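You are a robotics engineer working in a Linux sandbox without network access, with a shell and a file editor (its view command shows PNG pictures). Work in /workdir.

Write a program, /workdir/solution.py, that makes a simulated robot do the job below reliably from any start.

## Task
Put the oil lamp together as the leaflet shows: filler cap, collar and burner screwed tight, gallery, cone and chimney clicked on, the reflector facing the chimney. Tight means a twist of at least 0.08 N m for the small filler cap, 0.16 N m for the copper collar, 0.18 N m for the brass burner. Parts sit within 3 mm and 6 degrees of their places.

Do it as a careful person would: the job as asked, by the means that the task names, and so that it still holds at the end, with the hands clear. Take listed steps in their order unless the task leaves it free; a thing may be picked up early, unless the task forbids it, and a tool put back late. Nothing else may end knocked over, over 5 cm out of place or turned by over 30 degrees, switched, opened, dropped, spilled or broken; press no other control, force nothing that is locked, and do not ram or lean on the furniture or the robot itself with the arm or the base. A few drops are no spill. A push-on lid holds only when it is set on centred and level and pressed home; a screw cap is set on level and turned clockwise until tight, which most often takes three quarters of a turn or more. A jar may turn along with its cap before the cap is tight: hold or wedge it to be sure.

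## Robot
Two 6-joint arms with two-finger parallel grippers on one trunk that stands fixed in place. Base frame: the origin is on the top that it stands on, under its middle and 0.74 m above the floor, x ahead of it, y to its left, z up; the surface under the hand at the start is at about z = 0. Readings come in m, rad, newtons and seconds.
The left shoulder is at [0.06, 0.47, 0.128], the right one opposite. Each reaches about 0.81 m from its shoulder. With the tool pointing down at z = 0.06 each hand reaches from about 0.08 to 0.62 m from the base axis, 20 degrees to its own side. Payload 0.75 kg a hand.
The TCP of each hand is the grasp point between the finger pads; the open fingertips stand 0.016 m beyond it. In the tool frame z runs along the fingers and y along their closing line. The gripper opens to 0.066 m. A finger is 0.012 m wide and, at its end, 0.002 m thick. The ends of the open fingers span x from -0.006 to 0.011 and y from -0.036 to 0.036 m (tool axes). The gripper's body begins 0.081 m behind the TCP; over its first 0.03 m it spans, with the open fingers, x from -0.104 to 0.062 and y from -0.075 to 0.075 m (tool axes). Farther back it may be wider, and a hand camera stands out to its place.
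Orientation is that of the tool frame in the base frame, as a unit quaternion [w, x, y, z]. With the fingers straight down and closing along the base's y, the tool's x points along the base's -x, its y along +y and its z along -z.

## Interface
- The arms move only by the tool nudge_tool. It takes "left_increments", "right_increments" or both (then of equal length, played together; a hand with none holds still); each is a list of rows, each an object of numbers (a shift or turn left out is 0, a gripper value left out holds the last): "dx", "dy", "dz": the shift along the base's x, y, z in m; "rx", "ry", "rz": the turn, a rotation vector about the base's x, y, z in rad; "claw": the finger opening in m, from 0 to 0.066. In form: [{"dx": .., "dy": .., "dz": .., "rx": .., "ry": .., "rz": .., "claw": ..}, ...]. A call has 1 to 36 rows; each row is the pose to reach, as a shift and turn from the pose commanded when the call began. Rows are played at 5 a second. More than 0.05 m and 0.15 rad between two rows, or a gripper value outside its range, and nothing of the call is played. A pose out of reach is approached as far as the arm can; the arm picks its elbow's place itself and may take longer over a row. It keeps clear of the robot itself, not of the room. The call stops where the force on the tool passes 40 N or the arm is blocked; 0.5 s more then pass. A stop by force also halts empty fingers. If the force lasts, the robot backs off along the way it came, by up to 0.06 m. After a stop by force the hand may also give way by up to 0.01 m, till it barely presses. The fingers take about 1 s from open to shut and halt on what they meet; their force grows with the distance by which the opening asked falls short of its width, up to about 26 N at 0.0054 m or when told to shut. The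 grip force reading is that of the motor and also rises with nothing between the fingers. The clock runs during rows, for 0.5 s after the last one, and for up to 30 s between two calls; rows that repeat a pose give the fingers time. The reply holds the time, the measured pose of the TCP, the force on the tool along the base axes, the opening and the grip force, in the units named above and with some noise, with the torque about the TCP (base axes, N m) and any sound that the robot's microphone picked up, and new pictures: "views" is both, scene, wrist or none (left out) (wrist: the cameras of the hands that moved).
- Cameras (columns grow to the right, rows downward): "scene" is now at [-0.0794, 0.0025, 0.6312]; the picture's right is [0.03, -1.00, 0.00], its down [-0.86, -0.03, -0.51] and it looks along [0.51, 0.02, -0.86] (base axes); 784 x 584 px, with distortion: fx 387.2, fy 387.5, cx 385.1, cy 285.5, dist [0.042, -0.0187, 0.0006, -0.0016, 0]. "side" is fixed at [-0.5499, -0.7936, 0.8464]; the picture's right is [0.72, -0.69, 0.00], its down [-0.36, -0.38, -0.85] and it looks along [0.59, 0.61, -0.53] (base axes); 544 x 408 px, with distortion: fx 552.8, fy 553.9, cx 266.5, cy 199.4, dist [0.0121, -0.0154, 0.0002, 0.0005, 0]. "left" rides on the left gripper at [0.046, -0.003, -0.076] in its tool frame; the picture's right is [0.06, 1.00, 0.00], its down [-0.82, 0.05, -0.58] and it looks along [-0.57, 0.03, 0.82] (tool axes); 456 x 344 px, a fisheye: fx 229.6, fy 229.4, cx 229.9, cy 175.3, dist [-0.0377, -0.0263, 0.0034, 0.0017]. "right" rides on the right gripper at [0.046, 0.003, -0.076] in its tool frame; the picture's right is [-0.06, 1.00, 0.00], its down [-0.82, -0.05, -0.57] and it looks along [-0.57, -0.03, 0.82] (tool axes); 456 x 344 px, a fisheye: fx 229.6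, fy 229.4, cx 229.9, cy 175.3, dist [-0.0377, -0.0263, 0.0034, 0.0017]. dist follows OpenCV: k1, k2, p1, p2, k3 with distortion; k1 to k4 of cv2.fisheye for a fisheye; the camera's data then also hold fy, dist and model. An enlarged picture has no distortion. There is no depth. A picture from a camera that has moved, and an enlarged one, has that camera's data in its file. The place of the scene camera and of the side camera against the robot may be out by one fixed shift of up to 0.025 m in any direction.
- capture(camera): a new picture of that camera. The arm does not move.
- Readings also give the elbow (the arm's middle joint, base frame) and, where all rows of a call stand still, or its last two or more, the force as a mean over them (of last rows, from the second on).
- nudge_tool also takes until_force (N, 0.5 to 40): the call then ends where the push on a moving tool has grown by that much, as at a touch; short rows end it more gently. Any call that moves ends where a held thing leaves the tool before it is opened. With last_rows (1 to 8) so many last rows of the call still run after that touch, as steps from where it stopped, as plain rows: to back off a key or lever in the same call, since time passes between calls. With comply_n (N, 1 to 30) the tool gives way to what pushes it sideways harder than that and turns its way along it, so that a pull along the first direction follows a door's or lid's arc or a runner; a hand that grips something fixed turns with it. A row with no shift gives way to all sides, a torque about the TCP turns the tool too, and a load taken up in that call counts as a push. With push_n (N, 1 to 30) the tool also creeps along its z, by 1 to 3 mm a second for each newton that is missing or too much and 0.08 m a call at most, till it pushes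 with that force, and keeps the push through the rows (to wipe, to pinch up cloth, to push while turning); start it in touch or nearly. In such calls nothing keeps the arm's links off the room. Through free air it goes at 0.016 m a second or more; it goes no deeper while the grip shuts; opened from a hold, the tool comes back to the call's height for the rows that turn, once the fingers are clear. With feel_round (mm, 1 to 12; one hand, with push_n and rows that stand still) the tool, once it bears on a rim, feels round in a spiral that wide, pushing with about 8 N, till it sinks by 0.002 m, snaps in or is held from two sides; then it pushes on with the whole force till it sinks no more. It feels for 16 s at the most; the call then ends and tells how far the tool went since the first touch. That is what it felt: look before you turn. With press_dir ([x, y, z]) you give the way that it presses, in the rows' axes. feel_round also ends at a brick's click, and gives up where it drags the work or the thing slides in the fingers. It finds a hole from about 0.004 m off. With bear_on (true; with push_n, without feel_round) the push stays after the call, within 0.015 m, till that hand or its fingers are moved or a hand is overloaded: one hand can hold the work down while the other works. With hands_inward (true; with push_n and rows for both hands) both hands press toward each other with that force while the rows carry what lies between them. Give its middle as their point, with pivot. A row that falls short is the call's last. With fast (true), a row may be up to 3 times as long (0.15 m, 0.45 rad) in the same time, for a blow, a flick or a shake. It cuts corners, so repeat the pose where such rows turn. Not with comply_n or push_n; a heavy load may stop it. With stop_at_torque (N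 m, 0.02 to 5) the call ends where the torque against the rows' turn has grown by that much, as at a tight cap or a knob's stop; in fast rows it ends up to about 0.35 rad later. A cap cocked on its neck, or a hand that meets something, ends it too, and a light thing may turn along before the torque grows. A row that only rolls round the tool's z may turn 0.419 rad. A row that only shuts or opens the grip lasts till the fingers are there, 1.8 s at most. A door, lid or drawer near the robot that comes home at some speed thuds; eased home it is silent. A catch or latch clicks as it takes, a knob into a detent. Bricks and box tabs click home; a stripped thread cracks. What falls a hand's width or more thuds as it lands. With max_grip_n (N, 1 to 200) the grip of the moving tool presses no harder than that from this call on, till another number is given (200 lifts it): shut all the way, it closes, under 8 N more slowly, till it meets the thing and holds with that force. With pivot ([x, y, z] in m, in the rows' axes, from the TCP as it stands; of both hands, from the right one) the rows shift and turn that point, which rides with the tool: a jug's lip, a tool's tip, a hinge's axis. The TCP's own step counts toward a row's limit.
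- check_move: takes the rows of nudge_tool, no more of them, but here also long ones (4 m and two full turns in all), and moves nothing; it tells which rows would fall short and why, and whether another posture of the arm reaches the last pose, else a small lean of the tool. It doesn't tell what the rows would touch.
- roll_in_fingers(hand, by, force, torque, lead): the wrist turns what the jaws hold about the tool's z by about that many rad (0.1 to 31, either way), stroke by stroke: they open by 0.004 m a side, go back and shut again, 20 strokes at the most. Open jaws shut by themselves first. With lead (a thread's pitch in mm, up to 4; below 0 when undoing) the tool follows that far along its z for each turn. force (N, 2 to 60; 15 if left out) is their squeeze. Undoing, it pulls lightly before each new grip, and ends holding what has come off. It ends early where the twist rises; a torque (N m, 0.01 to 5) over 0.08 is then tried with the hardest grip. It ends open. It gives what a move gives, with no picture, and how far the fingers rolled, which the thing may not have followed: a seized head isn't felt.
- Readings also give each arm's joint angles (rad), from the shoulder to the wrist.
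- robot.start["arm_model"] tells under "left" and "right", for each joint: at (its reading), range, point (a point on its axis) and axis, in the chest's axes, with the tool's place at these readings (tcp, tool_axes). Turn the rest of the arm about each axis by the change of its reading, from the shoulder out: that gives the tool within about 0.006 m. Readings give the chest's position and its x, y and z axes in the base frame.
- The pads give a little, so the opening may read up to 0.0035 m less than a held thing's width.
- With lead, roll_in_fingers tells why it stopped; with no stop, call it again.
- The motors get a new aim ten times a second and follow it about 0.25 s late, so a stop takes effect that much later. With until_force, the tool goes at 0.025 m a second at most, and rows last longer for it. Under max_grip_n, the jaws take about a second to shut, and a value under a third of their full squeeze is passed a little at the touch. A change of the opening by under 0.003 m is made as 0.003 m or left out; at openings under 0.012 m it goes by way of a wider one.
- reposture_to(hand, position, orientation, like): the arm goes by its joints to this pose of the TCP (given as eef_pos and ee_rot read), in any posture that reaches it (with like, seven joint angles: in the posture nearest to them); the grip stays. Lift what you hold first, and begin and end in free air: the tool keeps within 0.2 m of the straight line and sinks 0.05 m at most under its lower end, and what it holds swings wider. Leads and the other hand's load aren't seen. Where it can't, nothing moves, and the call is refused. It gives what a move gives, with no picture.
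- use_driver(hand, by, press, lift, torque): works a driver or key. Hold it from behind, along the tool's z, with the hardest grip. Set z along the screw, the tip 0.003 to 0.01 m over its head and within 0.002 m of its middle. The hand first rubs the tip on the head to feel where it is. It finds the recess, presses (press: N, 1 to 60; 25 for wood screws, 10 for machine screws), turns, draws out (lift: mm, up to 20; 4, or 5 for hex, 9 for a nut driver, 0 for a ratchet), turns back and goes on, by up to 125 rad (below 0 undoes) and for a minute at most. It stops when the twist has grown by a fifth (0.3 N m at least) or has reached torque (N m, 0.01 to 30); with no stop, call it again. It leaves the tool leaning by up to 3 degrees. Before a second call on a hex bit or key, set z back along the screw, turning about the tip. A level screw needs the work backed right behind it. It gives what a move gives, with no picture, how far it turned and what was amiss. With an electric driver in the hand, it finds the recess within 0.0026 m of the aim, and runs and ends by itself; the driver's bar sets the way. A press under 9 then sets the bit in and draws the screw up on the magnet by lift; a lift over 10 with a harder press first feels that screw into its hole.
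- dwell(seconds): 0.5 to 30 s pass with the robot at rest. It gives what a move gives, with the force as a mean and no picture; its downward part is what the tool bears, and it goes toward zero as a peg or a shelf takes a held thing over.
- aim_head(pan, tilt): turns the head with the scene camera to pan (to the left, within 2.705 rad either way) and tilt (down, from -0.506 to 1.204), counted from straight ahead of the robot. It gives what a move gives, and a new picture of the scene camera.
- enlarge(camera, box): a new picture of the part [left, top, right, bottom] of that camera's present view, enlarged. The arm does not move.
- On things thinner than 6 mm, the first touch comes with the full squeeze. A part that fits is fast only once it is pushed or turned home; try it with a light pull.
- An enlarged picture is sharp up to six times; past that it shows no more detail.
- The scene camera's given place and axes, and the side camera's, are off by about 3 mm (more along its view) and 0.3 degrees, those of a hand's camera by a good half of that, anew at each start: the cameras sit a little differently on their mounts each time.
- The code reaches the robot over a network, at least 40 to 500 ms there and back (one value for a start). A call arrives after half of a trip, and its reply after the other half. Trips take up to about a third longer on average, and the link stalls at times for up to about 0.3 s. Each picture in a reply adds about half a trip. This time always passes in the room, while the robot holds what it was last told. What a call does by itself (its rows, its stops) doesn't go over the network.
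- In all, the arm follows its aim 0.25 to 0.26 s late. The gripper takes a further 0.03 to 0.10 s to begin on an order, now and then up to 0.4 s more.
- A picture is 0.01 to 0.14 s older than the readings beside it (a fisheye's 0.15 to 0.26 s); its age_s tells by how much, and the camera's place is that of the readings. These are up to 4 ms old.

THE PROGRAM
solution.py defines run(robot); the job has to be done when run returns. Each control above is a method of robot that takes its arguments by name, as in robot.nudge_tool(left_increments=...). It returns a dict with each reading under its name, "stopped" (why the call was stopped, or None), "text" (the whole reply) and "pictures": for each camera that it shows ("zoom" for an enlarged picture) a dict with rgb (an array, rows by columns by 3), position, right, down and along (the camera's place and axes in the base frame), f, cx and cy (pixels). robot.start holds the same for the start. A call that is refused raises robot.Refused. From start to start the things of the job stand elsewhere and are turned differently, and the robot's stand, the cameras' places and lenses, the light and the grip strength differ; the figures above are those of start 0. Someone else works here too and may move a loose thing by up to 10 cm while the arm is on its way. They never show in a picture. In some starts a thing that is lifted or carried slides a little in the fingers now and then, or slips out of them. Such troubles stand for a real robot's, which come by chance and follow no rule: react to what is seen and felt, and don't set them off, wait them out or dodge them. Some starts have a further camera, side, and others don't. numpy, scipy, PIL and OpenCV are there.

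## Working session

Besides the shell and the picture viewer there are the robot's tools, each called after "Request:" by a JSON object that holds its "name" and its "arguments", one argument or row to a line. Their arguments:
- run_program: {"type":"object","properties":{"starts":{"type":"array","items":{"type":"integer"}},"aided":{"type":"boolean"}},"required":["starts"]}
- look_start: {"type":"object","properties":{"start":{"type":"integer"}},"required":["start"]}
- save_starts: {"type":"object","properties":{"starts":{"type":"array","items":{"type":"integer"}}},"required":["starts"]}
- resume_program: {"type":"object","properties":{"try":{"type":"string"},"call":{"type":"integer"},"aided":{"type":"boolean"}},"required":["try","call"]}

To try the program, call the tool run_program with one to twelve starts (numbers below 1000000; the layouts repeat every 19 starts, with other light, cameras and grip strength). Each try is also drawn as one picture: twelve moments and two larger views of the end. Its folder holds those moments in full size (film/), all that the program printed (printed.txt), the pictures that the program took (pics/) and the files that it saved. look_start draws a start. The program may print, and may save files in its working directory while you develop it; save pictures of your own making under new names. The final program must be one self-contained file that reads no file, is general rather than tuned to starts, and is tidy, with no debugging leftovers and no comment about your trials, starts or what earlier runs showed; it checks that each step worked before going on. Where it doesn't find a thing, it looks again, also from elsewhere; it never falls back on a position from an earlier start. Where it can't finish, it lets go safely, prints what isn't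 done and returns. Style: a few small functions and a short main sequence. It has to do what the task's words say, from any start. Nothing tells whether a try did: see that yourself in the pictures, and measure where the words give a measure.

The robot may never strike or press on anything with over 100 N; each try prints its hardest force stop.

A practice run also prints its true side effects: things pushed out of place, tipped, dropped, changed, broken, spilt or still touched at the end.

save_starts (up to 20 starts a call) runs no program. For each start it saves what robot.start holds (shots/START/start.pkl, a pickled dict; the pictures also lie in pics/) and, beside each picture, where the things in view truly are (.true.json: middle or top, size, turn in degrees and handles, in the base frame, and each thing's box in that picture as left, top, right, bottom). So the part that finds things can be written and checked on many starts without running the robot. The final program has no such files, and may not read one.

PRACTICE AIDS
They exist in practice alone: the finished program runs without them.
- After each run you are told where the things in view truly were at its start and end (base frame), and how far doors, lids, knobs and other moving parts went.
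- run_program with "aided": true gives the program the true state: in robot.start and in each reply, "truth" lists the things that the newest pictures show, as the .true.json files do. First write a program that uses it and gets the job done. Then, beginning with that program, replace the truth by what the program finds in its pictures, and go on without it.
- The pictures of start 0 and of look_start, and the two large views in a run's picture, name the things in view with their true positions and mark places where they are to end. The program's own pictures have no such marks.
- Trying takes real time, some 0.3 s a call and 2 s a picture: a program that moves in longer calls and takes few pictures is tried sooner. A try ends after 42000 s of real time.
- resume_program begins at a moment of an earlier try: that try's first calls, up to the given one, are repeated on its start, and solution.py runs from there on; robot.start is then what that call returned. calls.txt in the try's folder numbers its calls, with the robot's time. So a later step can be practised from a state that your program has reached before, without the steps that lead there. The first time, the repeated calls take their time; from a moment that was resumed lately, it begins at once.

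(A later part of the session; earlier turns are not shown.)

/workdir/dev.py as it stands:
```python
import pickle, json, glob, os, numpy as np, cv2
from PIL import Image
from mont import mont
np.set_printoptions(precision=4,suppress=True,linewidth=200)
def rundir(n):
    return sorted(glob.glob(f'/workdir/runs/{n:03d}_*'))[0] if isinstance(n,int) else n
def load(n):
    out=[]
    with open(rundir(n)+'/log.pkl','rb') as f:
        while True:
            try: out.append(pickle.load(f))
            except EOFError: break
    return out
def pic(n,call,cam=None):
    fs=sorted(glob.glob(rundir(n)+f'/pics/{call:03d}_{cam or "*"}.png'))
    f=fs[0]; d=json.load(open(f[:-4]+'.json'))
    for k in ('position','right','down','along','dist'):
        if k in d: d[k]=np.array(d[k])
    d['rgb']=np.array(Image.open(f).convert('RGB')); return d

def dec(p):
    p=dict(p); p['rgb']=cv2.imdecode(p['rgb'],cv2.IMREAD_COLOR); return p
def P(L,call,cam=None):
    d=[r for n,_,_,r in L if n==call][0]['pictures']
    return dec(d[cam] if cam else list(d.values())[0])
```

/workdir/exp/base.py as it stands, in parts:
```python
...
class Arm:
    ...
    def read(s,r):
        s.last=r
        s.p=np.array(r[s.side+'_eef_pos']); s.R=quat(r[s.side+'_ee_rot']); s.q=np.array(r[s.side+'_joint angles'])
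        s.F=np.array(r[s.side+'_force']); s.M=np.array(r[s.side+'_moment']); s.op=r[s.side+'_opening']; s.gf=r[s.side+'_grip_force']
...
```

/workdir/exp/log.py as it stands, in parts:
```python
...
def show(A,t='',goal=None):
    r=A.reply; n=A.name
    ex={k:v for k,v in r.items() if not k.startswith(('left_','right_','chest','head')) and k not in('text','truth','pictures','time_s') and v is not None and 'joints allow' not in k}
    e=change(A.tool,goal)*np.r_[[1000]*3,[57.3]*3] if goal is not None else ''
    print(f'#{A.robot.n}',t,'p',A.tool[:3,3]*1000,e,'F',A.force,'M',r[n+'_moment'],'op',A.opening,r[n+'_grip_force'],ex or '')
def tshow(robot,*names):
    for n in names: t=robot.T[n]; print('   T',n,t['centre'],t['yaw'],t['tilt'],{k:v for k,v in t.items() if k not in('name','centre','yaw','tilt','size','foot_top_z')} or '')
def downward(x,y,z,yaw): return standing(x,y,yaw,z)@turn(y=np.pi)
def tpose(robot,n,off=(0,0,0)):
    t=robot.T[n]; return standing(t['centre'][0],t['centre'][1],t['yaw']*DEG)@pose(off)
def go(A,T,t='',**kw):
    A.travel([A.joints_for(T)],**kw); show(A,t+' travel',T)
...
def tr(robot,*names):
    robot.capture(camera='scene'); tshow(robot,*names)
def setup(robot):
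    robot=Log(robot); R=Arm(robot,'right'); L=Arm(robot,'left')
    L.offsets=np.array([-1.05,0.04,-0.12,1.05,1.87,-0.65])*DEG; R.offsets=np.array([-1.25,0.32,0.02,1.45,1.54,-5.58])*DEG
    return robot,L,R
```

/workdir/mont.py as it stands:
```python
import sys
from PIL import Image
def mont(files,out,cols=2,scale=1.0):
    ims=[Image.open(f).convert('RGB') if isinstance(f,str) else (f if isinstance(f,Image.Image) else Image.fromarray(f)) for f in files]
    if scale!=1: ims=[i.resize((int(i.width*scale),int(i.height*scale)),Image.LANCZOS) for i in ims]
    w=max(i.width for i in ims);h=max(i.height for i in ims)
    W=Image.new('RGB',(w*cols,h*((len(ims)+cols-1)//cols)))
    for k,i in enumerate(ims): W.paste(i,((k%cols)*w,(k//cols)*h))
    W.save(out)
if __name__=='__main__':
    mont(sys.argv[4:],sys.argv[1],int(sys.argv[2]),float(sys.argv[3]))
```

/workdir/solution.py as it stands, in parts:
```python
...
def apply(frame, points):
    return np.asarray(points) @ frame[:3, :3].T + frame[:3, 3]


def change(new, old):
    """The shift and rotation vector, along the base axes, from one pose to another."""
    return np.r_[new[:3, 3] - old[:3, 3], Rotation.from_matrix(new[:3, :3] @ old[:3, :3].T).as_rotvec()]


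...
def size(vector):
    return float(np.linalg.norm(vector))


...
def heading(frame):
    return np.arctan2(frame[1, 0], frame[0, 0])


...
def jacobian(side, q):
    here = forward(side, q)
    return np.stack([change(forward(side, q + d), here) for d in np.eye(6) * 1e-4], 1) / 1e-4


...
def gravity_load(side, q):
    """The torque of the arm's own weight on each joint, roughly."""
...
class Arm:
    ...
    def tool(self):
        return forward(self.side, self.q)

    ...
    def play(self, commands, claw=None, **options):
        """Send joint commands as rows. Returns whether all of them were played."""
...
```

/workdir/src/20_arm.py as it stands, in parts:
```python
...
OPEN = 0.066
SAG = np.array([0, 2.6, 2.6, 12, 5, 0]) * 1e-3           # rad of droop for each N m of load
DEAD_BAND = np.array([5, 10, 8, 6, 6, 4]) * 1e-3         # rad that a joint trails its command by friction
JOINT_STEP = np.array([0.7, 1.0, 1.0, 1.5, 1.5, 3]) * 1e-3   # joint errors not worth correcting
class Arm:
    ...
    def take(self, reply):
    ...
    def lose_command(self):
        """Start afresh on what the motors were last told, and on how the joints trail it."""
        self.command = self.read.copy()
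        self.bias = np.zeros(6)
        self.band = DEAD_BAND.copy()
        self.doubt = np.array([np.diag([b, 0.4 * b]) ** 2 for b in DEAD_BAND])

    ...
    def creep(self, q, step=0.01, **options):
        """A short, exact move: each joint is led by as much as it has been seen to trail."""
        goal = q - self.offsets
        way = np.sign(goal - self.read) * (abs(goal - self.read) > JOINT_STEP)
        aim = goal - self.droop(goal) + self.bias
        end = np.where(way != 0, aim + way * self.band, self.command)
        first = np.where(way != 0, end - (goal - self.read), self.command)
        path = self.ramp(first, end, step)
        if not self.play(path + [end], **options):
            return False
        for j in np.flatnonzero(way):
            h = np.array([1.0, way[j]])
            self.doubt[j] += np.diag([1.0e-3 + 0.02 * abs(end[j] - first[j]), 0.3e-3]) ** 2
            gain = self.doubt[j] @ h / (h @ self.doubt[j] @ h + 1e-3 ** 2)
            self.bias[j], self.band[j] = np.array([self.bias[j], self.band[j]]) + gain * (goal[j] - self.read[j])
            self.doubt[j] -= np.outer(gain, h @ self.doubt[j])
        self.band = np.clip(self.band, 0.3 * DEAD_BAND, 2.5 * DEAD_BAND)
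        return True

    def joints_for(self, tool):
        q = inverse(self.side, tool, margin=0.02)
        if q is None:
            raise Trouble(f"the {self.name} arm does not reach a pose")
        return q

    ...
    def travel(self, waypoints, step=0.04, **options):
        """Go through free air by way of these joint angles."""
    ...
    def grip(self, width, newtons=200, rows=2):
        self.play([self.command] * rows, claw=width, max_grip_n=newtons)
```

View /workdir/v/a.png

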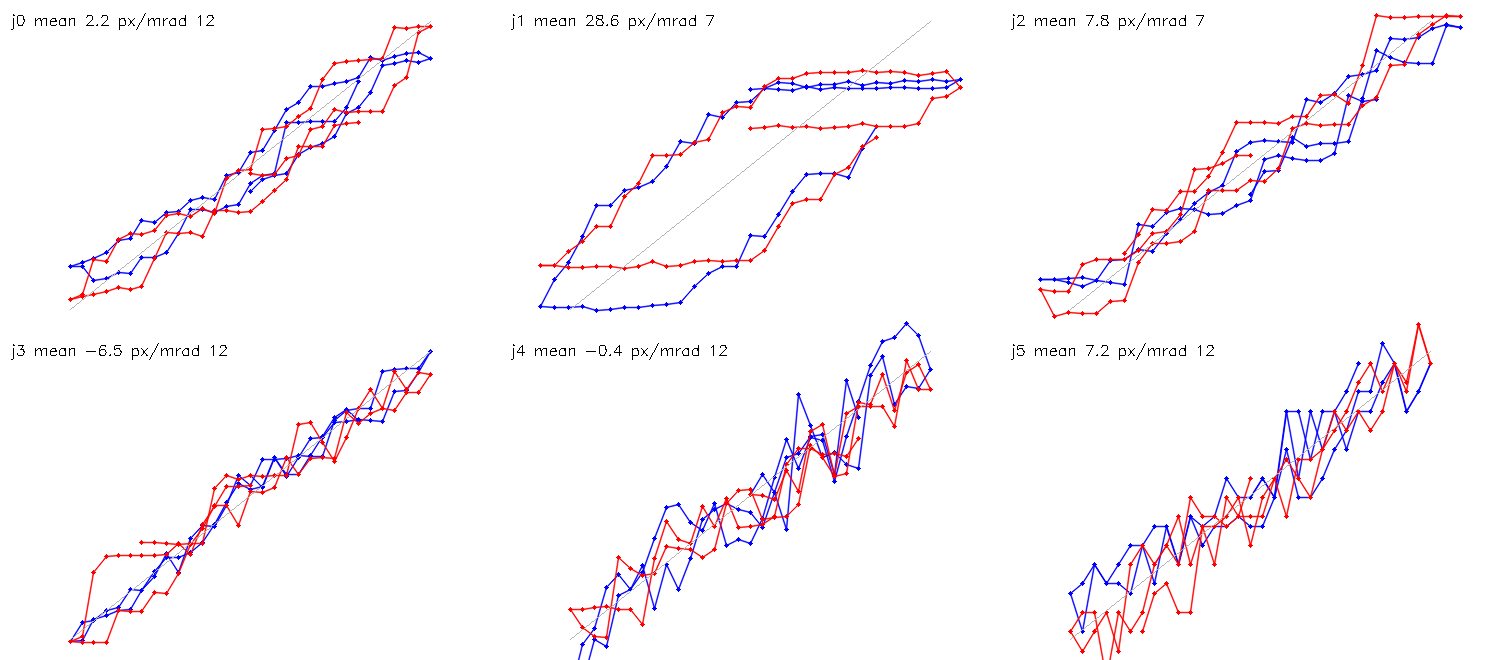

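```bash
cd /workdir; python - <<'E'
s=open('src/20_arm.py').read()
s=s.replace("DEAD_BAND = np.array([5, 10, 8, 6, 6, 4])","DEAD_BAND = np.array([2.5, 11, 4.5, 2, 2.5, 3])")
s=s.replace("SAG = np.array([0, 2.6, 2.6, 12, 5, 0])","SAG = np.array([0, 3.6, 2.3, 12, 5, 0])")
s=s.replace("np.diag([b, 0.4 * b]) ** 2 for b in DEAD_BAND","np.diag([6e-3, 0.3 * b]) ** 2 for b in DEAD_BAND")
s=s.replace("h @ self.doubt[j] @ h + 1e-3 ** 2","h @ self.doubt[j] @ h + 1.5e-3 ** 2")
open('src/20_arm.py','w').write(s)
E
cat >> exp/log.py <<'E'
def fine(A,T,t='',tol=.0007,n=8):
    for i in range(n):
        A.creep(A.joints_for(T)); e=change(A.tool,T)
        if size(e[:2])<tol and abs(e[2])<.0015: break
    show(A,t+f' fine{i+1}',T)
def down_to(A,T,F,t=''):
    A.creep(A.joints_for(T),step=.003,until_force=F); A.reply={k:v for k,v in A.reply.items() if not k.startswith('stopped in')}; A.reply['stopped']=(A.reply['stopped'] or '')[:40]; show(A,t+' down',T)
def roll(A,**kw):
    r=A.robot.roll_in_fingers(hand=A.name,**kw); A.take(r); A.lose_command(); show(A,'roll')
E
cat > exp/e8.py <<'E'
def run(robot):
    robot,L,R=setup(robot)
    R.travel([R.joints_for(downward(.26,-.5,.28,0))])
    tr(robot,'fount','cap'); c=robot.T['cap']['centre']; Y=-1.4
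    go(L,downward(c[0],c[1],.08,Y)); fine(L,downward(c[0],c[1],.045,Y)); fine(L,downward(c[0],c[1],.022,Y))
    L.grip(0,15); show(L,'grip'); robot.capture(camera='left');  tshow(robot,'cap')
    go(L,downward(c[0],c[1],.11,Y)); tr(robot,'cap')
    F=tpose(robot,'fount',(0,-.0047,0)); x,y,_=apply(F,[-.0504,-.0141,0]); print('filler',x,y)
    go(L,downward(x,y,.11,Y)); fine(L,downward(x,y,.092,Y))
    robot.capture(camera='left'); robot.enlarge(camera='left',box=[150,40,330,220]); tr(robot,'cap')
    down_to(L,downward(x,y,.065,Y),5); robot.capture(camera='left'); tr(robot,'cap','fount')
    roll(L,by=3,force=15,torque=.1,lead=2); robot.capture(camera='left');tr(robot,'cap','fount')
    roll(L,by=6,force=15,torque=.1,lead=2); robot.capture(camera='left');tr(robot,'cap','fount')
    go(L,downward(x,y,.13,Y)); tr(robot,'cap','fount')
E
cat src/*.py exp/log.py exp/e8.py > solution.py
```

```text
(no output)
```

Request:
{"name": "run_program", "arguments": {
  "starts": [11],
  "aided": true
}}

```text
start 11: the program ran to its end; ended at 72 s after 39 calls; force stops 0; side effects: none; picture: runs/013_start11/film.png
truly, at the start (base frame, m): lamp fount middle [0.26, -0.036, 0.033], turned -40.0 degrees; lamp wick middle [0.281, 0.294, 0.056], turned -90.0 degrees; tin reflector middle [0.274, 0.22, 0.097], turned -90.0 degrees; small filler cap middle [0.129, 0.054, 0.01], turned -78.0 degrees; copper collar middle [0.181, 0.237, 0.013], turned 47.0 degrees; brass burner middle [0.249, -0.224, 0.017], turned 128.0 degrees; pronged gallery middle [0.126, -0.332, 0.007], turned -157.0 degrees; flame cone middle [0.113, -0.089, 0.016], turned 127.0 degrees; glass chimney middle [0.408, -0.323, 0.031], turned -92.0 degrees; leaflet middle [0.565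, 0.062, 0.133], turned -71.0 degrees; wick holder middle [0.281, 0.248, 0.023], turned -90.0 degrees
truly, at the end (base frame, m): lamp fount middle [0.26, -0.036, 0.033], turned -40.0 degrees; lamp wick middle [0.281, 0.294, 0.056], turned -90.0 degrees; tin reflector middle [0.274, 0.22, 0.097], turned -90.0 degrees; small filler cap middle [0.21, 0.028, 0.012], turned -77.0 degrees; copper collar middle [0.181, 0.237, 0.013], turned 47.0 degrees; brass burner middle [0.249, -0.224, 0.017], turned 128.0 degrees; pronged gallery middle [0.126, -0.332, 0.007], turned -157.0 degrees; flame cone middle [0.113, -0.089, 0.016], turned 127.0 degrees; glass chimney middle [0.408, -0.323, 0.031], turned -92.0 degrees; wick holder middle [0.281, 0.248, 0.023], turned -90.0 degrees; leaflet middle [0.565, 0.062, 0.133], turned -71.0 degrees
   T fount [0.26, -0.036, 0.033] -40.0 0 
   T cap [0.129, 0.054, 0.01] -78.0 0 
#3  travel p [132.94  51.42  73.57] [ 3.94 -2.58 -6.43  0.76 -0.5   0.21] F [ 1.2 -6.  -0.9] M [0.13, 0.02, -0.01] op 0.0661 0.1 
#7  fine4 p [128.96  54.02  44.65] [-0.04  0.02 -0.35 -0.03  0.11  0.07] F [-0.4 -1.1 -2. ] M [0.11, -0.01, 0.02] op 0.0661 0.0 
#12  fine5 p [129.49  54.16  22.01] [ 0.49  0.16  0.01 -0.04 -0.04 -0.01] F [ 1.5 -3.2 -2.4] M [-0.1, 0.02, 0.05] op 0.0661 0.1 
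#13 grip p [128.98  55.35  22.  ]  F [ 0.46 -2.79 -1.01] M [-0.11, 0.01, 0.01] op 0.0241 13.8 
   T cap [0.13, 0.054, 0.01] -77.0 0 
#15  travel p [128.7   57.81 104.16] [-0.3   3.81 -5.84  1.02  0.14  0.09] F [ 0.8 -0.2 -3. ] M [-0.08, 0.01, 0.03] op 0.0241 14.0 
   T cap [0.13, 0.057, 0.092] -77.0 1 
filler 0.2093069530046966 -0.018005140002435204
#17  travel p [206.41 -16.69 119.9 ] [-2.9   1.31  9.9  -0.46 -0.02 -0.05] F [-1.6  6.2 -1.3] M [-0.11, -0.03, 0.03] op 0.0241 14.2 
#25  fine8 p [211.26 -17.45  95.08] [ 1.95  0.55  3.08 -0.29 -0.12  0.2 ] F [ 1.8 -6.6 -0.7] M [0.05, -0.03, -0.02] op 0.0236 14.4 
   T cap [0.211, -0.021, 0.083] -73.0 1 
#29  down p [210.76 -17.04  85.71] [ 1.45  0.97 20.71 -0.15  0.04  0.11] F [-0.5  1.7 -1.2] M [-0.09, 0.02, 0.01] op 0.0236 14.2 {'stopped': 'stopped in row 6 (left hand): the force '}
   T cap [0.211, -0.019, 0.074] -72.0 1 
   T fount [0.26, -0.036, 0.033] -40.0 0 
#32 roll p [209.33 -15.71  83.89]  F [-0.09 -0.13 -0.04] M [-0.04, 0.02, 0.04] op 0.0005 0.0 {'stopped': 'the grip shut on nothing', 'fingers rolled': 2.443, 'strokes': 2}
   T cap [0.21, 0.028, 0.012] -77.0 90 
   T fount [0.26, -0.036, 0.033] -40.0 0 
#35 roll p [209.33 -15.71  83.89]  F [-0.03 -0.05  0.04] M [0.0, 0.01, 0.0] op 0.0005 0.0 {'stopped': 'the jaws are shut, and hold nothing', 'fingers rolled': 0.0, 'strokes': 0}
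   T cap [0.21, 0.028, 0.012] -77.0 90 
   T fount [0.26, -0.036, 0.033] -40.0 0 
#38  travel p [211.23 -19.62 135.19] [ 1.92 -1.61  5.19 -0.21 -0.41 -0.29] F [-0.1  0.2 -2.7] M [-0.12, -0.03, -0.06] op 0.0005 0.1 
   T cap [0.21, 0.028, 0.012] -77.0 90 
   T fount [0.26, -0.036, 0.033] -40.0 0
```

```bash
cd /workdir; python - <<'E'
from dev import *
L=load(13)
ims=[P(L,k)['rgb'] for k in (14,26,27,30)]
mont(ims,'v/a.png',2,1.4)
print([r['text'] for n,_,_,r in L if n==32][0][-700:])
E
```

```text
 0.02, 0.04]
left_opening: 0.0005
left_grip_force: 0.0
left_joint angles: [1.292, 0.588, 0.0, 1.189, -0.021, 1.344, -0.459]
left_elbow: [0.1191, 0.2619, 0.345]
right_eef_pos: [0.2667, -0.4992, 0.278]
right_ee_rot: [0.012, 0.039, 0.999, -0.018]
right_force: [0.9, 0.7, -0.4]
right_mean force: [-0.2, 0.03, -0.15]
right_moment: [-0.02, -0.07, -0.01]
right_opening: 0.0661
right_grip_force: 0.1
right_joint angles: [-0.108, -0.499, 0.0, 1.876, -0.035, 1.737, -0.037]
right_elbow: [-0.0309, -0.4599, 0.42]
chest position: [0.0, -0.0, 0.1281]
chest axes: [[1.0, 0.0, 0.0], [0.0, 1.0, 0.0], [0.0, 0.0, 1.0]]
head pan, tilt: [-0.113, 1.018]
fingers rolled: 2.443
strokes: 2
stopped: the grip shut on nothing
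```

View /workdir/v/a.png

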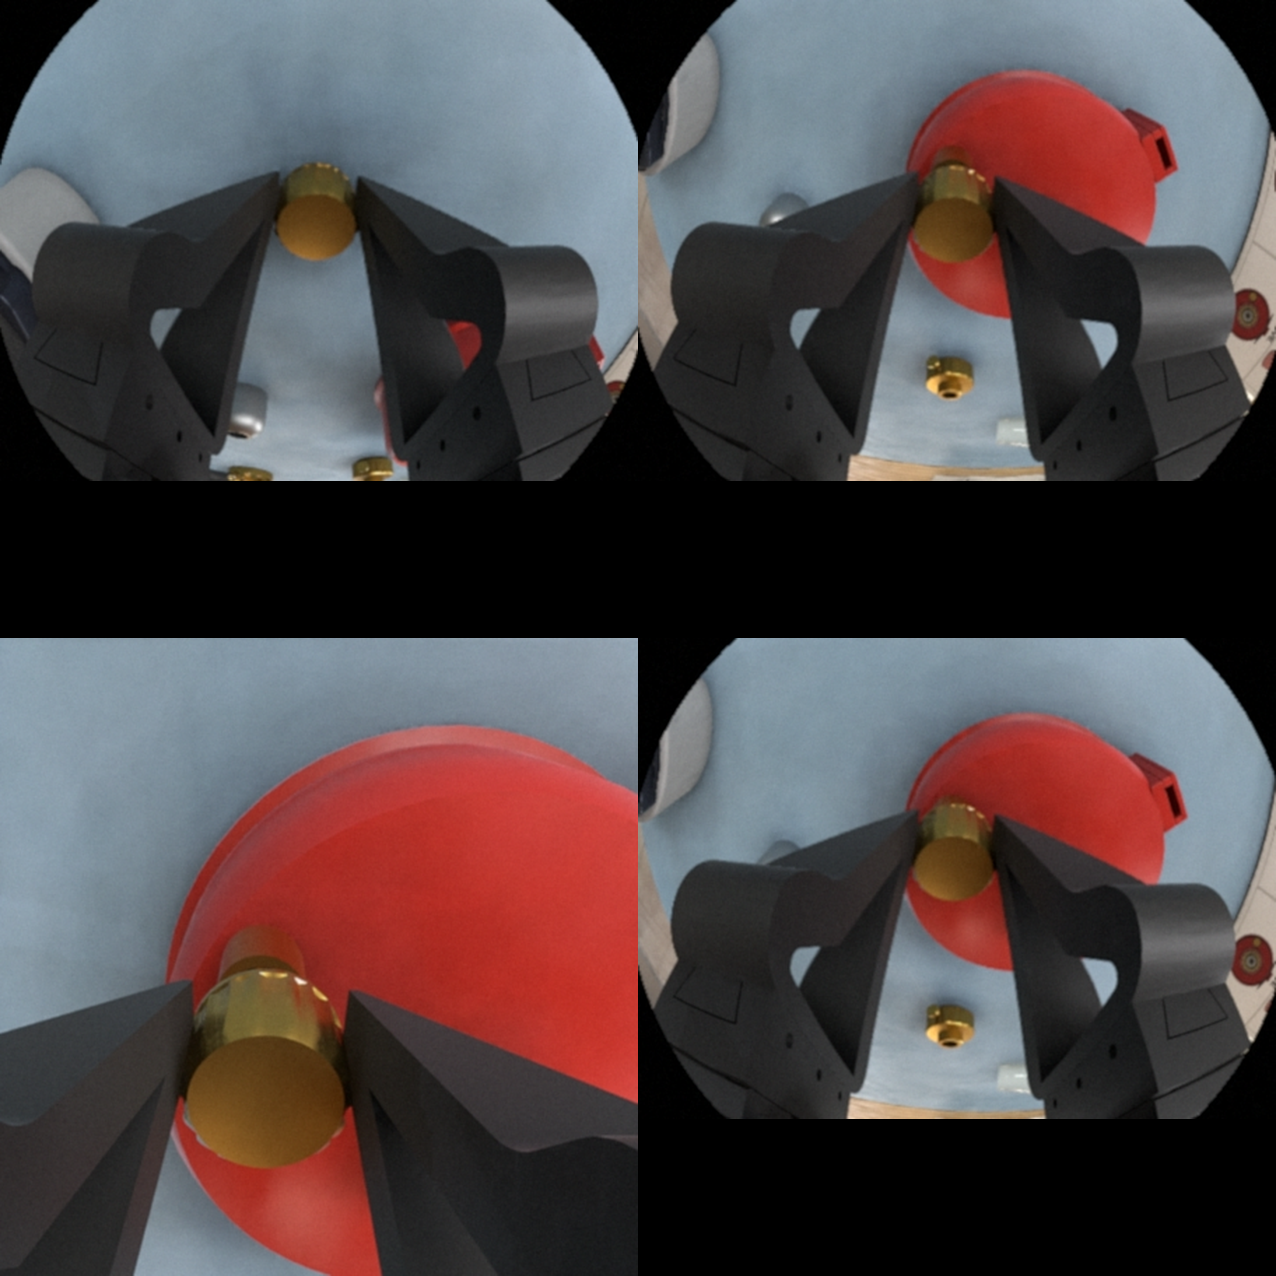

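```bash
cd /workdir; cat >> exp/log.py <<'E'
def still(A,n=3,t='still',**kw):
    A.play([A.command]*n,**kw); show(A,t)
def twist(A,by,t='twist',step=.2,**kw):
    n=int(np.ceil(abs(by)/step)); d=np.r_[0,0,0,0,0,-A.side*by]; q0=A.read[5]
    A.play([A.command+d*k/n for k in range(1,n+1)]+[A.command+d],**kw); show(A,t+f' {-A.side*(A.read[5]-q0):.2f} q6 {A.read[5]:.2f}')
E
cat > exp/e8.py <<'E'
def run(robot):
    robot,L,R=setup(robot)
    tr(robot,'fount','cap'); Y=-1.4
    F=tpose(robot,'fount',(0,-.0047,0)); x,y,_=apply(F,[-.0504,-.0141,0]); print('filler',x,y)
    twist(L,-2.3); tr(robot,'cap')
    Y=heading(L.tool)+np.pi
    for i in range(2):
        d=np.array([x,y])-robot.T['cap']['centre'][:2]+L.tool[:2,3]
        fine(L,downward(d[0],d[1],.090,Y)); tr(robot,'cap')
    down_to(L,downward(d[0],d[1],.065,Y),5); tr(robot,'cap','fount')
    still(L,3,'feel',push_n=8,feel_round=4); tr(robot,'cap','fount')
    for i in range(6):
        twist(L,.9,push_n=5,stop_at_torque=.15); tr(robot,'cap','fount')
E
cat src/*.py exp/log.py exp/e8.py > solution.py
```

```text
(no output)
```

Request:
{"name": "resume_program", "arguments": {
  "try": "013_start11",
  "call": 25,
  "aided": true
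}}

```text
start 11: the program ran to its end; ended at 74 s after 25 calls; force stops 0; side effects: filler cap is still touched; picture: runs/014_start11/film.png
truly, at the start (base frame, m): lamp fount middle [0.26, -0.036, 0.033], turned -40.0 degrees; lamp wick middle [0.281, 0.294, 0.056], turned -90.0 degrees; tin reflector middle [0.274, 0.22, 0.097], turned -90.0 degrees; small filler cap middle [0.129, 0.054, 0.01], turned -78.0 degrees; copper collar middle [0.181, 0.237, 0.013], turned 47.0 degrees; brass burner middle [0.249, -0.224, 0.017], turned 128.0 degrees; pronged gallery middle [0.126, -0.332, 0.007], turned -157.0 degrees; flame cone middle [0.113, -0.089, 0.016], turned 127.0 degrees; glass chimney middle [0.408, -0.323, 0.031], turned -92.0 degrees; leaflet middle [0.565, 0.062, 0.133], turned -71.0 degrees; wick holder middle [0.281, 0.248, 0.023], turned -90.0 degrees
truly, at the end (base frame, m): lamp fount middle [0.259, -0.04, 0.033], turned -38.0 degrees; lamp wick middle [0.281, 0.294, 0.056], turned -90.0 degrees; tin reflector middle [0.274, 0.22, 0.097], turned -90.0 degrees; small filler cap middle [0.209, -0.024, 0.066], turned 139.0 degrees; copper collar middle [0.181, 0.237, 0.013], turned 47.0 degrees; brass burner middle [0.249, -0.224, 0.017], turned 128.0 degrees; pronged gallery middle [0.126, -0.332, 0.007], turned -157.0 degrees; flame cone middle [0.113, -0.089, 0.016], turned 127.0 degrees; glass chimney middle [0.408, -0.323, 0.031], turned -92.0 degrees; wick holder middle [0.281, 0.248, 0.023], turned -90.0 degrees; leaflet middle [0.565, 0.062, 0.133], turned -71.0 degrees
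F [-0.1  1.4 -2.1] M [0.02, 0.01, -0.03] op 0.0236 14.4 
   T cap [0.214, -0.015, 0.085] 59.0 1 
#6  fine3 p [207.24 -20.54  90.53] [ 0.09 -0.27  0.53  0.08 -0.14  0.04] F [ 0.7 -4.2 -1.8] M [-0.01, 0.0, 0.06] op 0.0236 14.3 
   T cap [0.21, -0.018, 0.079] 59.0 1 
#8  fine1 p [207.24 -20.63  90.53] [ 0.69 -0.08  0.53  0.06 -0.15  0.04] F [ 1.6 -2.5 -0.5] M [-0.06, 0.03, 0.02] op 0.0236 14.6 
   T cap [0.21, -0.018, 0.079] 59.0 1 
#10  down p [207.41 -19.78  87.4 ] [ 0.86  0.77 22.4   0.44  0.2   0.15] F [-1.7  5.  -1.2] M [-0.12, -0.02, 0.04] op 0.0236 15.2 {'stopped': 'stopped in row 5 (left hand): the force '}
   T cap [0.21, -0.017, 0.076] 59.0 3 
   T fount [0.26, -0.036, 0.033] -40.0 0 
#12 feel p [205.12 -22.68  77.75]  F [-1.04  0.62  6.76] M [-0.1, 0.0, 0.0] op 0.0234 14.3 {'stopped': 'stopped in row 3 (left hand): it sank and bears again, or is held from two sides; the commanded pose is now the measured one', 'the left tool went since the first touch': [-0.0023, -0.0004, -0.0069], 'stopped in row 3 (left hand)': 'it sank and bears again, or is held from two sides; the commanded pose is now the measured one'}
   T cap [0.208, -0.02, 0.069] 67.0 19 
   T fount [0.26, -0.036, 0.033] -40.0 0 
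#14 twist 0.90 q6 1.29 p [202.38 -23.77  75.33]  F [-2.8  5.1  5.6] M [0.02, 0.04, 0.1] op 0.0227 14.1 
   T cap [0.207, -0.024, 0.068] 26.0 18 
   T fount [0.26, -0.04, 0.033] -38.0 0 
#16 twist 0.91 q6 0.38 p [206.2  -20.96  73.18]  F [-2.4  7.9  5. ] M [0.18, 0.01, 0.0] op 0.0227 14.0 
   T cap [0.209, -0.025, 0.067] -22.0 0 
   T fount [0.26, -0.041, 0.033] -38.0 0 
#18 twist 0.89 q6 -0.51 p [210.16 -20.11  72.54]  F [-2.5 12.4  6.7] M [-0.1, -0.03, -0.02] op 0.0227 13.8 
   T cap [0.209, -0.025, 0.066] -73.0 0 
   T fount [0.26, -0.041, 0.033] -38.0 0 
#20 twist 0.89 q6 -1.40 p [213.25 -22.79  72.17]  F [1.3 2.2 5.2] M [0.08, -0.03, 0.04] op 0.0227 14.1 
   T cap [0.209, -0.025, 0.066] -125.0 0 
   T fount [0.26, -0.041, 0.033] -38.0 0 
#22 twist 0.88 q6 -2.29 p [213.53 -26.82  71.96]  F [ 3.2 -8.6  7.6] M [0.06, 0.1, 0.07] op 0.0227 14.7 
   T cap [0.209, -0.025, 0.066] -176.0 0 
   T fount [0.26, -0.041, 0.033] -38.0 0 
#24 twist 0.77 q6 -3.06 p [210.28 -28.21  71.47]  F [  3.9 -10.1   6.3] M [0.05, 0.08, 0.01] op 0.0225 14.2 {'left hand out of reach, approached as far as the arm can': 'row 5 (row 5: joint 6 at its end (1 is at the shoulder); short by 0.0 m and 0.122 rad)'}
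   T cap [0.209, -0.024, 0.066] 139.0 0 
   T fount [0.259, -0.04, 0.033] -38.0 0
```

```bash
cd /workdir; tail -4 runs/014_start11/calls.txt; cat > exp/e8.py <<'E'
def run(robot):
    robot,L,R=setup(robot)
    L.grip(.034); twist(L,-5.6,step=.35); tr(robot,'fount','cap'); c=robot.T['cap']['centre']
    Y=heading(L.tool)+np.pi
    fine(L,downward(c[0],c[1],.074,Y)); L.grip(0); show(L,'grip')
    for i in range(14):
        twist(L,.4,step=.1); still(L,4); tr(robot,'cap','fount')
        if abs(robot.T['fount']['yaw']+38)>20: break
E
cat src/*.py exp/log.py exp/e8.py > solution.py
```

```text
47 70.6 s nudge_tool
48 71.0 s capture
49 73.1 s nudge_tool
50 73.4 s capture
```

Request:
{"name": "resume_program", "arguments": {
  "try": "014_start11",
  "call": 49,
  "aided": true
}}

```text
start 11: the program ran to its end; ended at 128 s after 38 calls; force stops 0; side effects: filler cap is still touched; picture: runs/015_start11/film.png
truly, at the start (base frame, m): lamp fount middle [0.26, -0.036, 0.033], turned -40.0 degrees; lamp wick middle [0.281, 0.294, 0.056], turned -90.0 degrees; tin reflector middle [0.274, 0.22, 0.097], turned -90.0 degrees; small filler cap middle [0.129, 0.054, 0.01], turned -78.0 degrees; copper collar middle [0.181, 0.237, 0.013], turned 47.0 degrees; brass burner middle [0.249, -0.224, 0.017], turned 128.0 degrees; pronged gallery middle [0.126, -0.332, 0.007], turned -157.0 degrees; flame cone middle [0.113, -0.089, 0.016], turned 127.0 degrees; glass chimney middle [0.408, -0.323, 0.031], turned -92.0 degrees; leaflet middle [0.565, 0.062, 0.133], turned -71.0 degrees; wick holder middle [0.281, 0.248, 0.023], turned -90.0 degrees
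truly, at the end (base frame, m): lamp fount middle [0.234, -0.062, 0.036], turned -76.0 degrees; lamp wick middle [0.281, 0.294, 0.056], turned -90.0 degrees; tin reflector middle [0.274, 0.22, 0.097], turned -90.0 degrees; small filler cap middle [0.204, -0.018, 0.069], turned -20.0 degrees; copper collar middle [0.181, 0.237, 0.013], turned 47.0 degrees; brass burner middle [0.249, -0.224, 0.017], turned 128.0 degrees; pronged gallery middle [0.126, -0.332, 0.007], turned -157.0 degrees; flame cone middle [0.113, -0.089, 0.016], turned 127.0 degrees; glass chimney middle [0.408, -0.323, 0.031], turned -92.0 degrees; wick holder middle [0.281, 0.248, 0.023], turned -90.0 degrees; leaflet middle [0.565, 0.062, 0.133], turned -71.0 degrees
.5  1.1] M [0.27, 0.2, 0.05] op 0.0238 29.9 
#13 still p [208.31 -20.98  72.65]  F [ 2.14 -7.27  0.82] M [0.18, 0.18, 0.04] op 0.0238 30.0 
   T cap [0.209, -0.021, 0.066] 174.0 0 
   T fount [0.259, -0.039, 0.033] -40.0 0 
#15 twist 0.39 q6 1.73 p [206.7  -20.4   72.43]  F [ 0.9 -4.4 -0.7] M [0.09, 0.11, 0.04] op 0.0238 29.8 
#16 still p [206.67 -20.41  72.43]  F [ 1.28 -4.73  0.05] M [0.17, 0.1, 0.01] op 0.0236 30.0 
   T cap [0.207, -0.02, 0.066] 151.0 0 
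   T fount [0.257, -0.039, 0.033] -41.0 0 
#18 twist 0.40 q6 1.33 p [206.71 -20.13  72.33]  F [ 1.  -3.1  0.7] M [-0.03, -0.08, 0.04] op 0.0238 30.0 
#19 still p [206.71 -20.13  72.33]  F [ 0.88 -2.25  0.05] M [-0.01, -0.06, 0.02] op 0.0238 29.9 
   T cap [0.207, -0.02, 0.066] 127.0 0 
   T fount [0.257, -0.039, 0.033] -41.0 0 
#21 twist 0.41 q6 0.92 p [206.7  -19.93  72.2 ]  F [ 1.2 -4.6 -0.8] M [0.11, -0.11, 0.0] op 0.0236 30.4 
#22 still p [206.7  -19.93  72.2 ]  F [ 1.08 -4.33 -0.18] M [0.1, -0.12, 0.02] op 0.0236 29.9 
   T cap [0.207, -0.02, 0.066] 104.0 0 
   T fount [0.257, -0.039, 0.033] -41.0 0 
#24 twist 0.41 q6 0.52 p [206.97 -19.57  72.06]  F [ 0.9 -2.8  0.5] M [0.06, -0.15, 0.02] op 0.0236 30.0 
#25 still p [206.97 -19.57  72.06]  F [ 0.78 -2.91  0.17] M [0.08, -0.1, 0.03] op 0.0236 30.0 
   T cap [0.207, -0.02, 0.066] 80.0 0 
   T fount [0.257, -0.039, 0.033] -41.0 0 
#27 twist 0.41 q6 0.10 p [207.23 -19.34  71.96]  F [ 0.6 -3.  -0.9] M [-0.07, -0.05, -0.01] op 0.0236 30.1 
#28 still p [207.23 -19.34  71.96]  F [ 0.73 -2.57  0.1 ] M [0.0, -0.07, 0.05] op 0.0236 30.3 
   T cap [0.207, -0.02, 0.066] 57.0 0 
   T fount [0.257, -0.039, 0.033] -41.0 0 
#30 twist 0.41 q6 -0.31 p [207.04 -18.89  71.83]  F [-0.9  1.8 -0.3] M [-0.2, -0.28, -0.02] op 0.0225 29.8 
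#31 still p [207.17 -18.79  71.83]  F [-0.58  1.29  0.04] M [-0.17, -0.23, 0.06] op 0.0223 30.6 
   T cap [0.207, -0.021, 0.065] 27.0 0 
   T fount [0.257, -0.04, 0.033] -41.0 0 
#33 twist 0.41 q6 -0.72 p [205.55 -17.16  71.88]  F [-0.9  1.6  0. ] M [0.07, -0.02, 0.03] op 0.0223 30.2 
#34 still p [205.26 -17.26  71.89]  F [-0.88  2.75 -0.11] M [0.06, 0.0, 0.0] op 0.0223 29.9 
   T cap [0.205, -0.019, 0.066] 3.0 0 
   T fount [0.247, -0.051, 0.033] -57.0 0 
#36 twist 0.40 q6 -1.12 p [205.46 -15.51  74.89]  F [-0.6  6.2 -7.2] M [0.25, 0.12, -0.01] op 0.0223 30.0 
#37 still p [205.55 -15.6   74.99]  F [-1.76  5.3  -5.9 ] M [0.29, 0.12, -0.01] op 0.0223 30.5 
   T cap [0.204, -0.018, 0.069] -20.0 0 
   T fount [0.234, -0.062, 0.036] -76.0 0
```

```bash
cd /workdir; head -14 runs/015_start11/printed.txt; cat > exp/e8.py <<'E'
def run(robot):
    robot,L,R=setup(robot)
    L.grip(.05); twist(L,-5.6,step=.35); tr(robot,'fount','cap'); c=robot.T['cap']['centre']
    Y=heading(L.tool)+np.pi
    fine(L,downward(c[0],c[1],.074,Y)); L.grip(0); show(L,'grip')
    for i in range(8):
        twist(L,.7,step=.05,push_n=15,stop_at_torque=.12); s=L.reply['stopped']; tr(robot,'cap','fount')
        if s: break
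        if abs(robot.T['fount']['yaw']+38)>20: break
    for i in range(4): still(L,2)
    for tq in (.15,.2,.3):
        twist(L,.3,step=.02,push_n=15,stop_at_torque=tq); tr(robot,'cap','fount')
E
cat src/*.py exp/log.py exp/e8.py > solution.py
```

```text
#2 twist -5.61 q6 2.55 p [204.55 -23.02  68.31]  F [-1.5  6.2 -0.7] M [-0.1, -0.04, -0.03] op 0.0335 0.0 
   T fount [0.259, -0.038, 0.033] -40.0 0 
   T cap [0.209, -0.021, 0.066] -164.0 0 
#10  fine7 p [209.29 -21.16  72.65] [ 0.29 -0.16 -1.35  0.06  0.11 -0.04] F [ 2.  -6.7 -0.1] M [0.09, -0.03, -0.01] op 0.0335 0.1 
#11 grip p [208.58 -21.2   72.74]  F [ 2.14 -6.71  0.1 ] M [0.04, -0.02, -0.04] op 0.0238 29.5 
#12 twist 0.38 q6 2.12 p [208.29 -20.94  72.66]  F [ 1.8 -7.5  1.1] M [0.27, 0.2, 0.05] op 0.0238 29.9 
#13 still p [208.31 -20.98  72.65]  F [ 2.14 -7.27  0.82] M [0.18, 0.18, 0.04] op 0.0238 30.0 
   T cap [0.209, -0.021, 0.066] 174.0 0 
   T fount [0.259, -0.039, 0.033] -40.0 0 
#15 twist 0.39 q6 1.73 p [206.7  -20.4   72.43]  F [ 0.9 -4.4 -0.7] M [0.09, 0.11, 0.04] op 0.0238 29.8 
#16 still p [206.67 -20.41  72.43]  F [ 1.28 -4.73  0.05] M [0.17, 0.1, 0.01] op 0.0236 30.0 
   T cap [0.207, -0.02, 0.066] 151.0 0 
   T fount [0.257, -0.039, 0.033] -41.0 0 
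#18 twist 0.40 q6 1.33 p [206.71 -20.13  72.33]  F [ 1.  -3.1  0.7] M [-0.03, -0.08, 0.04] op 0.0238 30.0 
```

Request:
{"name": "resume_program", "arguments": {
  "try": "014_start11",
  "call": 49,
  "aided": true
}}

```text
start 11: the program ran to its end; ended at 126 s after 30 calls; force stops 0; side effects: lamp fount is still touched; filler cap is still touched; picture: runs/016_start11/film.png
truly, at the start (base frame, m): lamp fount middle [0.26, -0.036, 0.033], turned -40.0 degrees; lamp wick middle [0.281, 0.294, 0.056], turned -90.0 degrees; tin reflector middle [0.274, 0.22, 0.097], turned -90.0 degrees; small filler cap middle [0.129, 0.054, 0.01], turned -78.0 degrees; copper collar middle [0.181, 0.237, 0.013], turned 47.0 degrees; brass burner middle [0.249, -0.224, 0.017], turned 128.0 degrees; pronged gallery middle [0.126, -0.332, 0.007], turned -157.0 degrees; flame cone middle [0.113, -0.089, 0.016], turned 127.0 degrees; glass chimney middle [0.408, -0.323, 0.031], turned -92.0 degrees; leaflet middle [0.565, 0.062, 0.133], turned -71.0 degrees; wick holder middle [0.281, 0.248, 0.023], turned -90.0 degrees
truly, at the end (base frame, m): lamp fount middle [0.264, -0.053, 0.033], turned -38.0 degrees; lamp wick middle [0.281, 0.294, 0.056], turned -90.0 degrees; tin reflector middle [0.274, 0.22, 0.097], turned -90.0 degrees; small filler cap middle [0.213, -0.037, 0.065], turned -9.0 degrees; copper collar middle [0.181, 0.237, 0.013], turned 47.0 degrees; brass burner middle [0.249, -0.224, 0.017], turned 128.0 degrees; pronged gallery middle [0.126, -0.332, 0.007], turned -157.0 degrees; flame cone middle [0.113, -0.089, 0.016], turned 127.0 degrees; glass chimney middle [0.408, -0.323, 0.031], turned -92.0 degrees; wick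 holder middle [0.281, 0.248, 0.023], turned -90.0 degrees; leaflet middle [0.565, 0.062, 0.133], turned -71.0 degrees
.041, 0.033] -38.0 0 
#15 twist 0.70 q6 1.14 p [207.85 -26.51  70.19]  F [-3.2  6.4 16.6] M [0.46, 0.07, 0.04] op 0.0225 30.4 
   T cap [0.211, -0.028, 0.066] 59.0 0 
   T fount [0.262, -0.043, 0.033] -37.0 0 
#17 twist 0.72 q6 0.42 p [209.19 -26.84  69.34]  F [-2.7  7.9 12.3] M [0.21, -0.06, 0.03] op 0.0223 30.5 
   T cap [0.211, -0.03, 0.065] 18.0 0 
   T fount [0.262, -0.045, 0.033] -37.0 0 
#19 twist 0.34 q6 0.08 p [210.06 -27.34  68.12]  F [ 1.2 -2.   5.5] M [0.08, -0.03, -0.02] op 0.0221 30.0 {'stopped': 'stopped in row 8 (left hand): the torque grew by the amount asked; the commanded pose is now the measured one', 'stopped in row 8 (left hand)': 'the torque grew by the amount asked; the commanded pose is now the measured one'}
   T cap [0.211, -0.03, 0.065] -1.0 0 
   T fount [0.262, -0.045, 0.033] -37.0 0 
#21 still p [210.06 -27.34  68.12]  F [ 0.95 -1.78  3.47] M [0.12, -0.03, -0.03] op 0.0221 29.9 
#22 still p [210.06 -27.34  68.12]  F [ 0.75 -1.47  3.05] M [0.16, -0.01, -0.05] op 0.0221 30.0 
#23 still p [210.06 -27.34  68.12]  F [ 0.26 -1.78  3.15] M [0.14, -0.01, -0.03] op 0.0221 29.8 
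#24 still p [210.06 -27.34  68.12]  F [ 0.45 -1.75  3.18] M [0.16, -0.05, -0.03] op 0.0221 30.0 
#25 twist 0.03 q6 0.05 p [210.51 -28.91  67.89]  F [0.3 1.6 0.3] M [-0.18, -0.07, -0.01] op 0.0221 30.0 {'stopped': 'stopped in row 4 (left hand): the torque grew by the amount asked; the commanded pose is now the measured one', 'stopped in row 4 (left hand)': 'the torque grew by the amount asked; the commanded pose is now the measured one'}
   T cap [0.211, -0.031, 0.065] -3.0 0 
   T fount [0.262, -0.046, 0.033] -36.0 0 
#27 twist 0.05 q6 0.00 p [211.82 -32.4   67.86]  F [ 0.5 -2.5  6. ] M [0.19, -0.04, -0.02] op 0.0221 30.8 {'stopped': 'stopped in row 5 (left hand): the torque grew by the amount asked; the commanded pose is now the measured one', 'stopped in row 5 (left hand)': 'the torque grew by the amount asked; the commanded pose is now the measured one'}
   T cap [0.212, -0.035, 0.065] -6.0 0 
   T fount [0.263, -0.051, 0.033] -38.0 0 
#29 twist 0.06 q6 -0.06 p [212.85 -34.09  68.11]  F [-0.1 -2.5  5.6] M [0.23, -0.08, -0.01] op 0.0221 29.8 {'stopped': 'stopped in row 6 (left hand): the torque grew by the amount asked; the commanded pose is now the measured one', 'stopped in row 6 (left hand)': 'the torque grew by the amount asked; the commanded pose is now the measured one'}
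   T cap [0.213, -0.037, 0.065] -9.0 0 
   T fount [0.264, -0.053, 0.033] -38.0 0
```

```bash
cd /workdir; cat > exp/e7.py <<'E'
def run(robot):
    robot,L,R=setup(robot); rng=np.random.default_rng(1)
    R.travel([R.joints_for(downward(.26,-.5,.28,0))])
    L.grip(0.0); out=[]
    for x,y in ((.12,.15),(.4,.12)):
        go(L,downward(x,y,.26,-1.2)); go(L,downward(x,y,.05,-1.2)); down_to(L,downward(x,y,.005,-1.2),4)
        c=L.command.copy(); J=jacobian(1,L.q); tau=J.T@np.r_[0,0,-1,0,0,0]
        for k in range(16):
            F=(k%8+1)*2.5
            L.play([c+F*tau*np.array([0,5,5,0,0,0])*1e-3+rng.normal(size=6)*np.array([8,5,5,12,12,0])*1e-3*F/20]*4)
            out.append(np.r_[L.command-L.read,jacobian(1,L.read).T@np.r_[L.force,L.reply['left_moment']],L.force,gravity_load(1,L.read)])
            if k<8: show(L,str(F))
        L.play([c]*2); go(L,downward(x,y,.26,-1.2))
    d=np.array(out)
    for j in range(6):
        X=np.c_[d[:,j],np.arange(32)<16,np.arange(32)>=16]; k=np.linalg.lstsq(X,d[:,6+j],rcond=None)[0]
        print(j,'kp',k,'res',np.std(X@k-d[:,6+j]),'range',np.ptp(d[:,6+j]),'grav',d[[0,-1],15+j])
E
cat src/*.py exp/log.py exp/e7.py > solution.py
```

```text
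(no output)
```

Request:
{"name": "run_program", "arguments": {
  "starts": [11]
}}

```text
start 11: the program ran to its end; ended at 85 s after 44 calls; force stops 0; side effects: none; picture: runs/017_start11/film.png
truly, at the start (base frame, m): lamp fount middle [0.26, -0.036, 0.033], turned -40.0 degrees; lamp wick middle [0.281, 0.294, 0.056], turned -90.0 degrees; tin reflector middle [0.274, 0.22, 0.097], turned -90.0 degrees; small filler cap middle [0.129, 0.054, 0.01], turned -78.0 degrees; copper collar middle [0.181, 0.237, 0.013], turned 47.0 degrees; brass burner middle [0.249, -0.224, 0.017], turned 128.0 degrees; pronged gallery middle [0.126, -0.332, 0.007], turned -157.0 degrees; flame cone middle [0.113, -0.089, 0.016], turned 127.0 degrees; glass chimney middle [0.408, -0.323, 0.031], turned -92.0 degrees; leaflet middle [0.565, 0.062, 0.133], turned -71.0 degrees; wick holder middle [0.281, 0.248, 0.023], turned -90.0 degrees
truly, at the end (base frame, m): lamp fount middle [0.26, -0.036, 0.033], turned -40.0 degrees; lamp wick middle [0.281, 0.294, 0.056], turned -90.0 degrees; tin reflector middle [0.274, 0.22, 0.097], turned -90.0 degrees; small filler cap middle [0.129, 0.054, 0.01], turned -78.0 degrees; copper collar middle [0.181, 0.237, 0.013], turned 47.0 degrees; brass burner middle [0.249, -0.224, 0.017], turned 128.0 degrees; pronged gallery middle [0.126, -0.332, 0.007], turned -157.0 degrees; flame cone middle [0.113, -0.089, 0.016], turned 127.0 degrees; glass chimney middle [0.408, -0.323, 0.031], turned -92.0 degrees; leaflet middle [0.565, 0.062, 0.133], turned -71.0 degrees; wick holder middle [0.281, 0.248, 0.023], turned -90.0 degrees
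 F [-0.27  0.52  6.97] M [0.03, -0.01, -0.01] op 0.0 23.3 
#9 10.0 p [122.86 147.4   17.2 ]  F [-0.49 -0.84 11.21] M [-0.22, 0.02, 0.06] op 0.0 23.5 
#10 12.5 p [122.85 147.41  17.23]  F [-2.83 -0.41 11.81] M [-0.12, 0.03, 0.01] op 0.0 23.7 
#11 15.0 p [122.86 147.19  17.19]  F [ 4.03 -2.33 15.56] M [0.06, -0.09, -0.03] op 0.0 23.4 
#12 17.5 p [122.88 147.39  17.19]  F [-0.99  2.44 24.16] M [0.22, 0.07, 0.02] op 0.0 23.3 
#13 20.0 p [122.77 147.38  17.19]  F [-0.27  0.54 20.58] M [-0.17, 0.02, 0.01] op 0.0 23.7 
#23  travel p [120.41 148.23 260.64] [ 0.41 -1.77  0.64  0.28 -0.28 -0.03] F [-0.7  0.4 -2.5] M [-0.09, -0.08, -0.01] op 0.0 23.6 
#24  travel p [401.32 122.08 272.27] [ 1.32  2.08 12.27 -1.11 -0.98  0.67] F [-5.5  6.5 -3.2] M [-0.09, -0.04, -0.04] op 0.0 23.5 
#25  travel p [402.05 118.53  56.55] [ 2.05 -1.47  6.55 -0.42 -0.44  0.31] F [ 3.9 -3.9 -0.2] M [0.1, 0.08, 0.0] op 0.0 23.3 
#26  down p [402.74 116.66  16.96] [ 2.74 -3.34 11.96 -1.01 -1.02  0.09] F [-1.2  0.5  3.6] M [0.02, 0.03, 0.02] op 0.0 22.8 {'stopped': 'stopped in row 19 (left hand): the force'}
#27 2.5 p [402.74 116.66  16.96]  F [ 0.32 -0.31  2.97] M [-0.04, -0.05, -0.02] op 0.0 23.7 
#28 5.0 p [402.63 116.55  16.85]  F [0.22 0.21 8.83] M [-0.02, -0.04, 0.0] op 0.0 23.5 
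#29 7.5 p [402.63 116.55  16.85]  F [ 1.64 -1.02  9.17] M [0.14, 0.12, 0.01] op 0.0 23.5 
#30 10.0 p [402.63 116.54  16.76]  F [ 0.88 -0.55 13.17] M [0.25, 0.1, 0.0] op 0.0 23.3 
#31 12.5 p [402.53 116.45  16.76]  F [ 5.52 -5.27 10.43] M [-0.09, -0.12, -0.01] op 0.0 23.8 
#32 15.0 p [402.53 116.54  16.66]  F [-2.08 -0.13 18.2 ] M [0.04, 0.01, 0.02] op 0.0 23.7 
#33 17.5 p [402.44 116.48  16.64]  F [ 0.6  -3.17 20.49] M [0.2, 0.21, 0.0] op 0.0 23.0 
#34 20.0 p [402.71 116.61  16.6 ]  F [ 0.31  1.15 25.65] M [0.21, 0.0, -0.09] op 0.0 23.6 
#44  travel p [403.04 117.91 269.38] [ 3.04 -2.09  9.38 -0.97 -0.87 -0.04] F [-1.3  1.3 -2.7] M [-0.04, -0.11, 0.02] op 0.0 23.3 
0 kp [-78.76   0.02   0.13] res 0.18091996840502855 range 2.3006209698847977 grav [0. 0.]
1 kp [-255.77    0.36   -0.26] res 0.9445047978658473 range 12.454089985079118 grav [5.21 8.19]
2 kp [-268.71    0.58   -0.79] res 0.8967104755558891 range 7.784533972636903 grav [2.94 3.56]
3 kp [-41.78   0.1   -0.09] res 0.10756840774295087 range 1.1058855051447039 grav [0.01 0.01]
4 kp [-73.74  -0.76  -0.18] res 0.27926370183750227 range 2.6943752284004074 grav [0.01 0.04]
5 kp [-7.19 -0.02  0.01] res 0.036702925779136454 range 0.20111117581889507 grav [0. 0.]
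```

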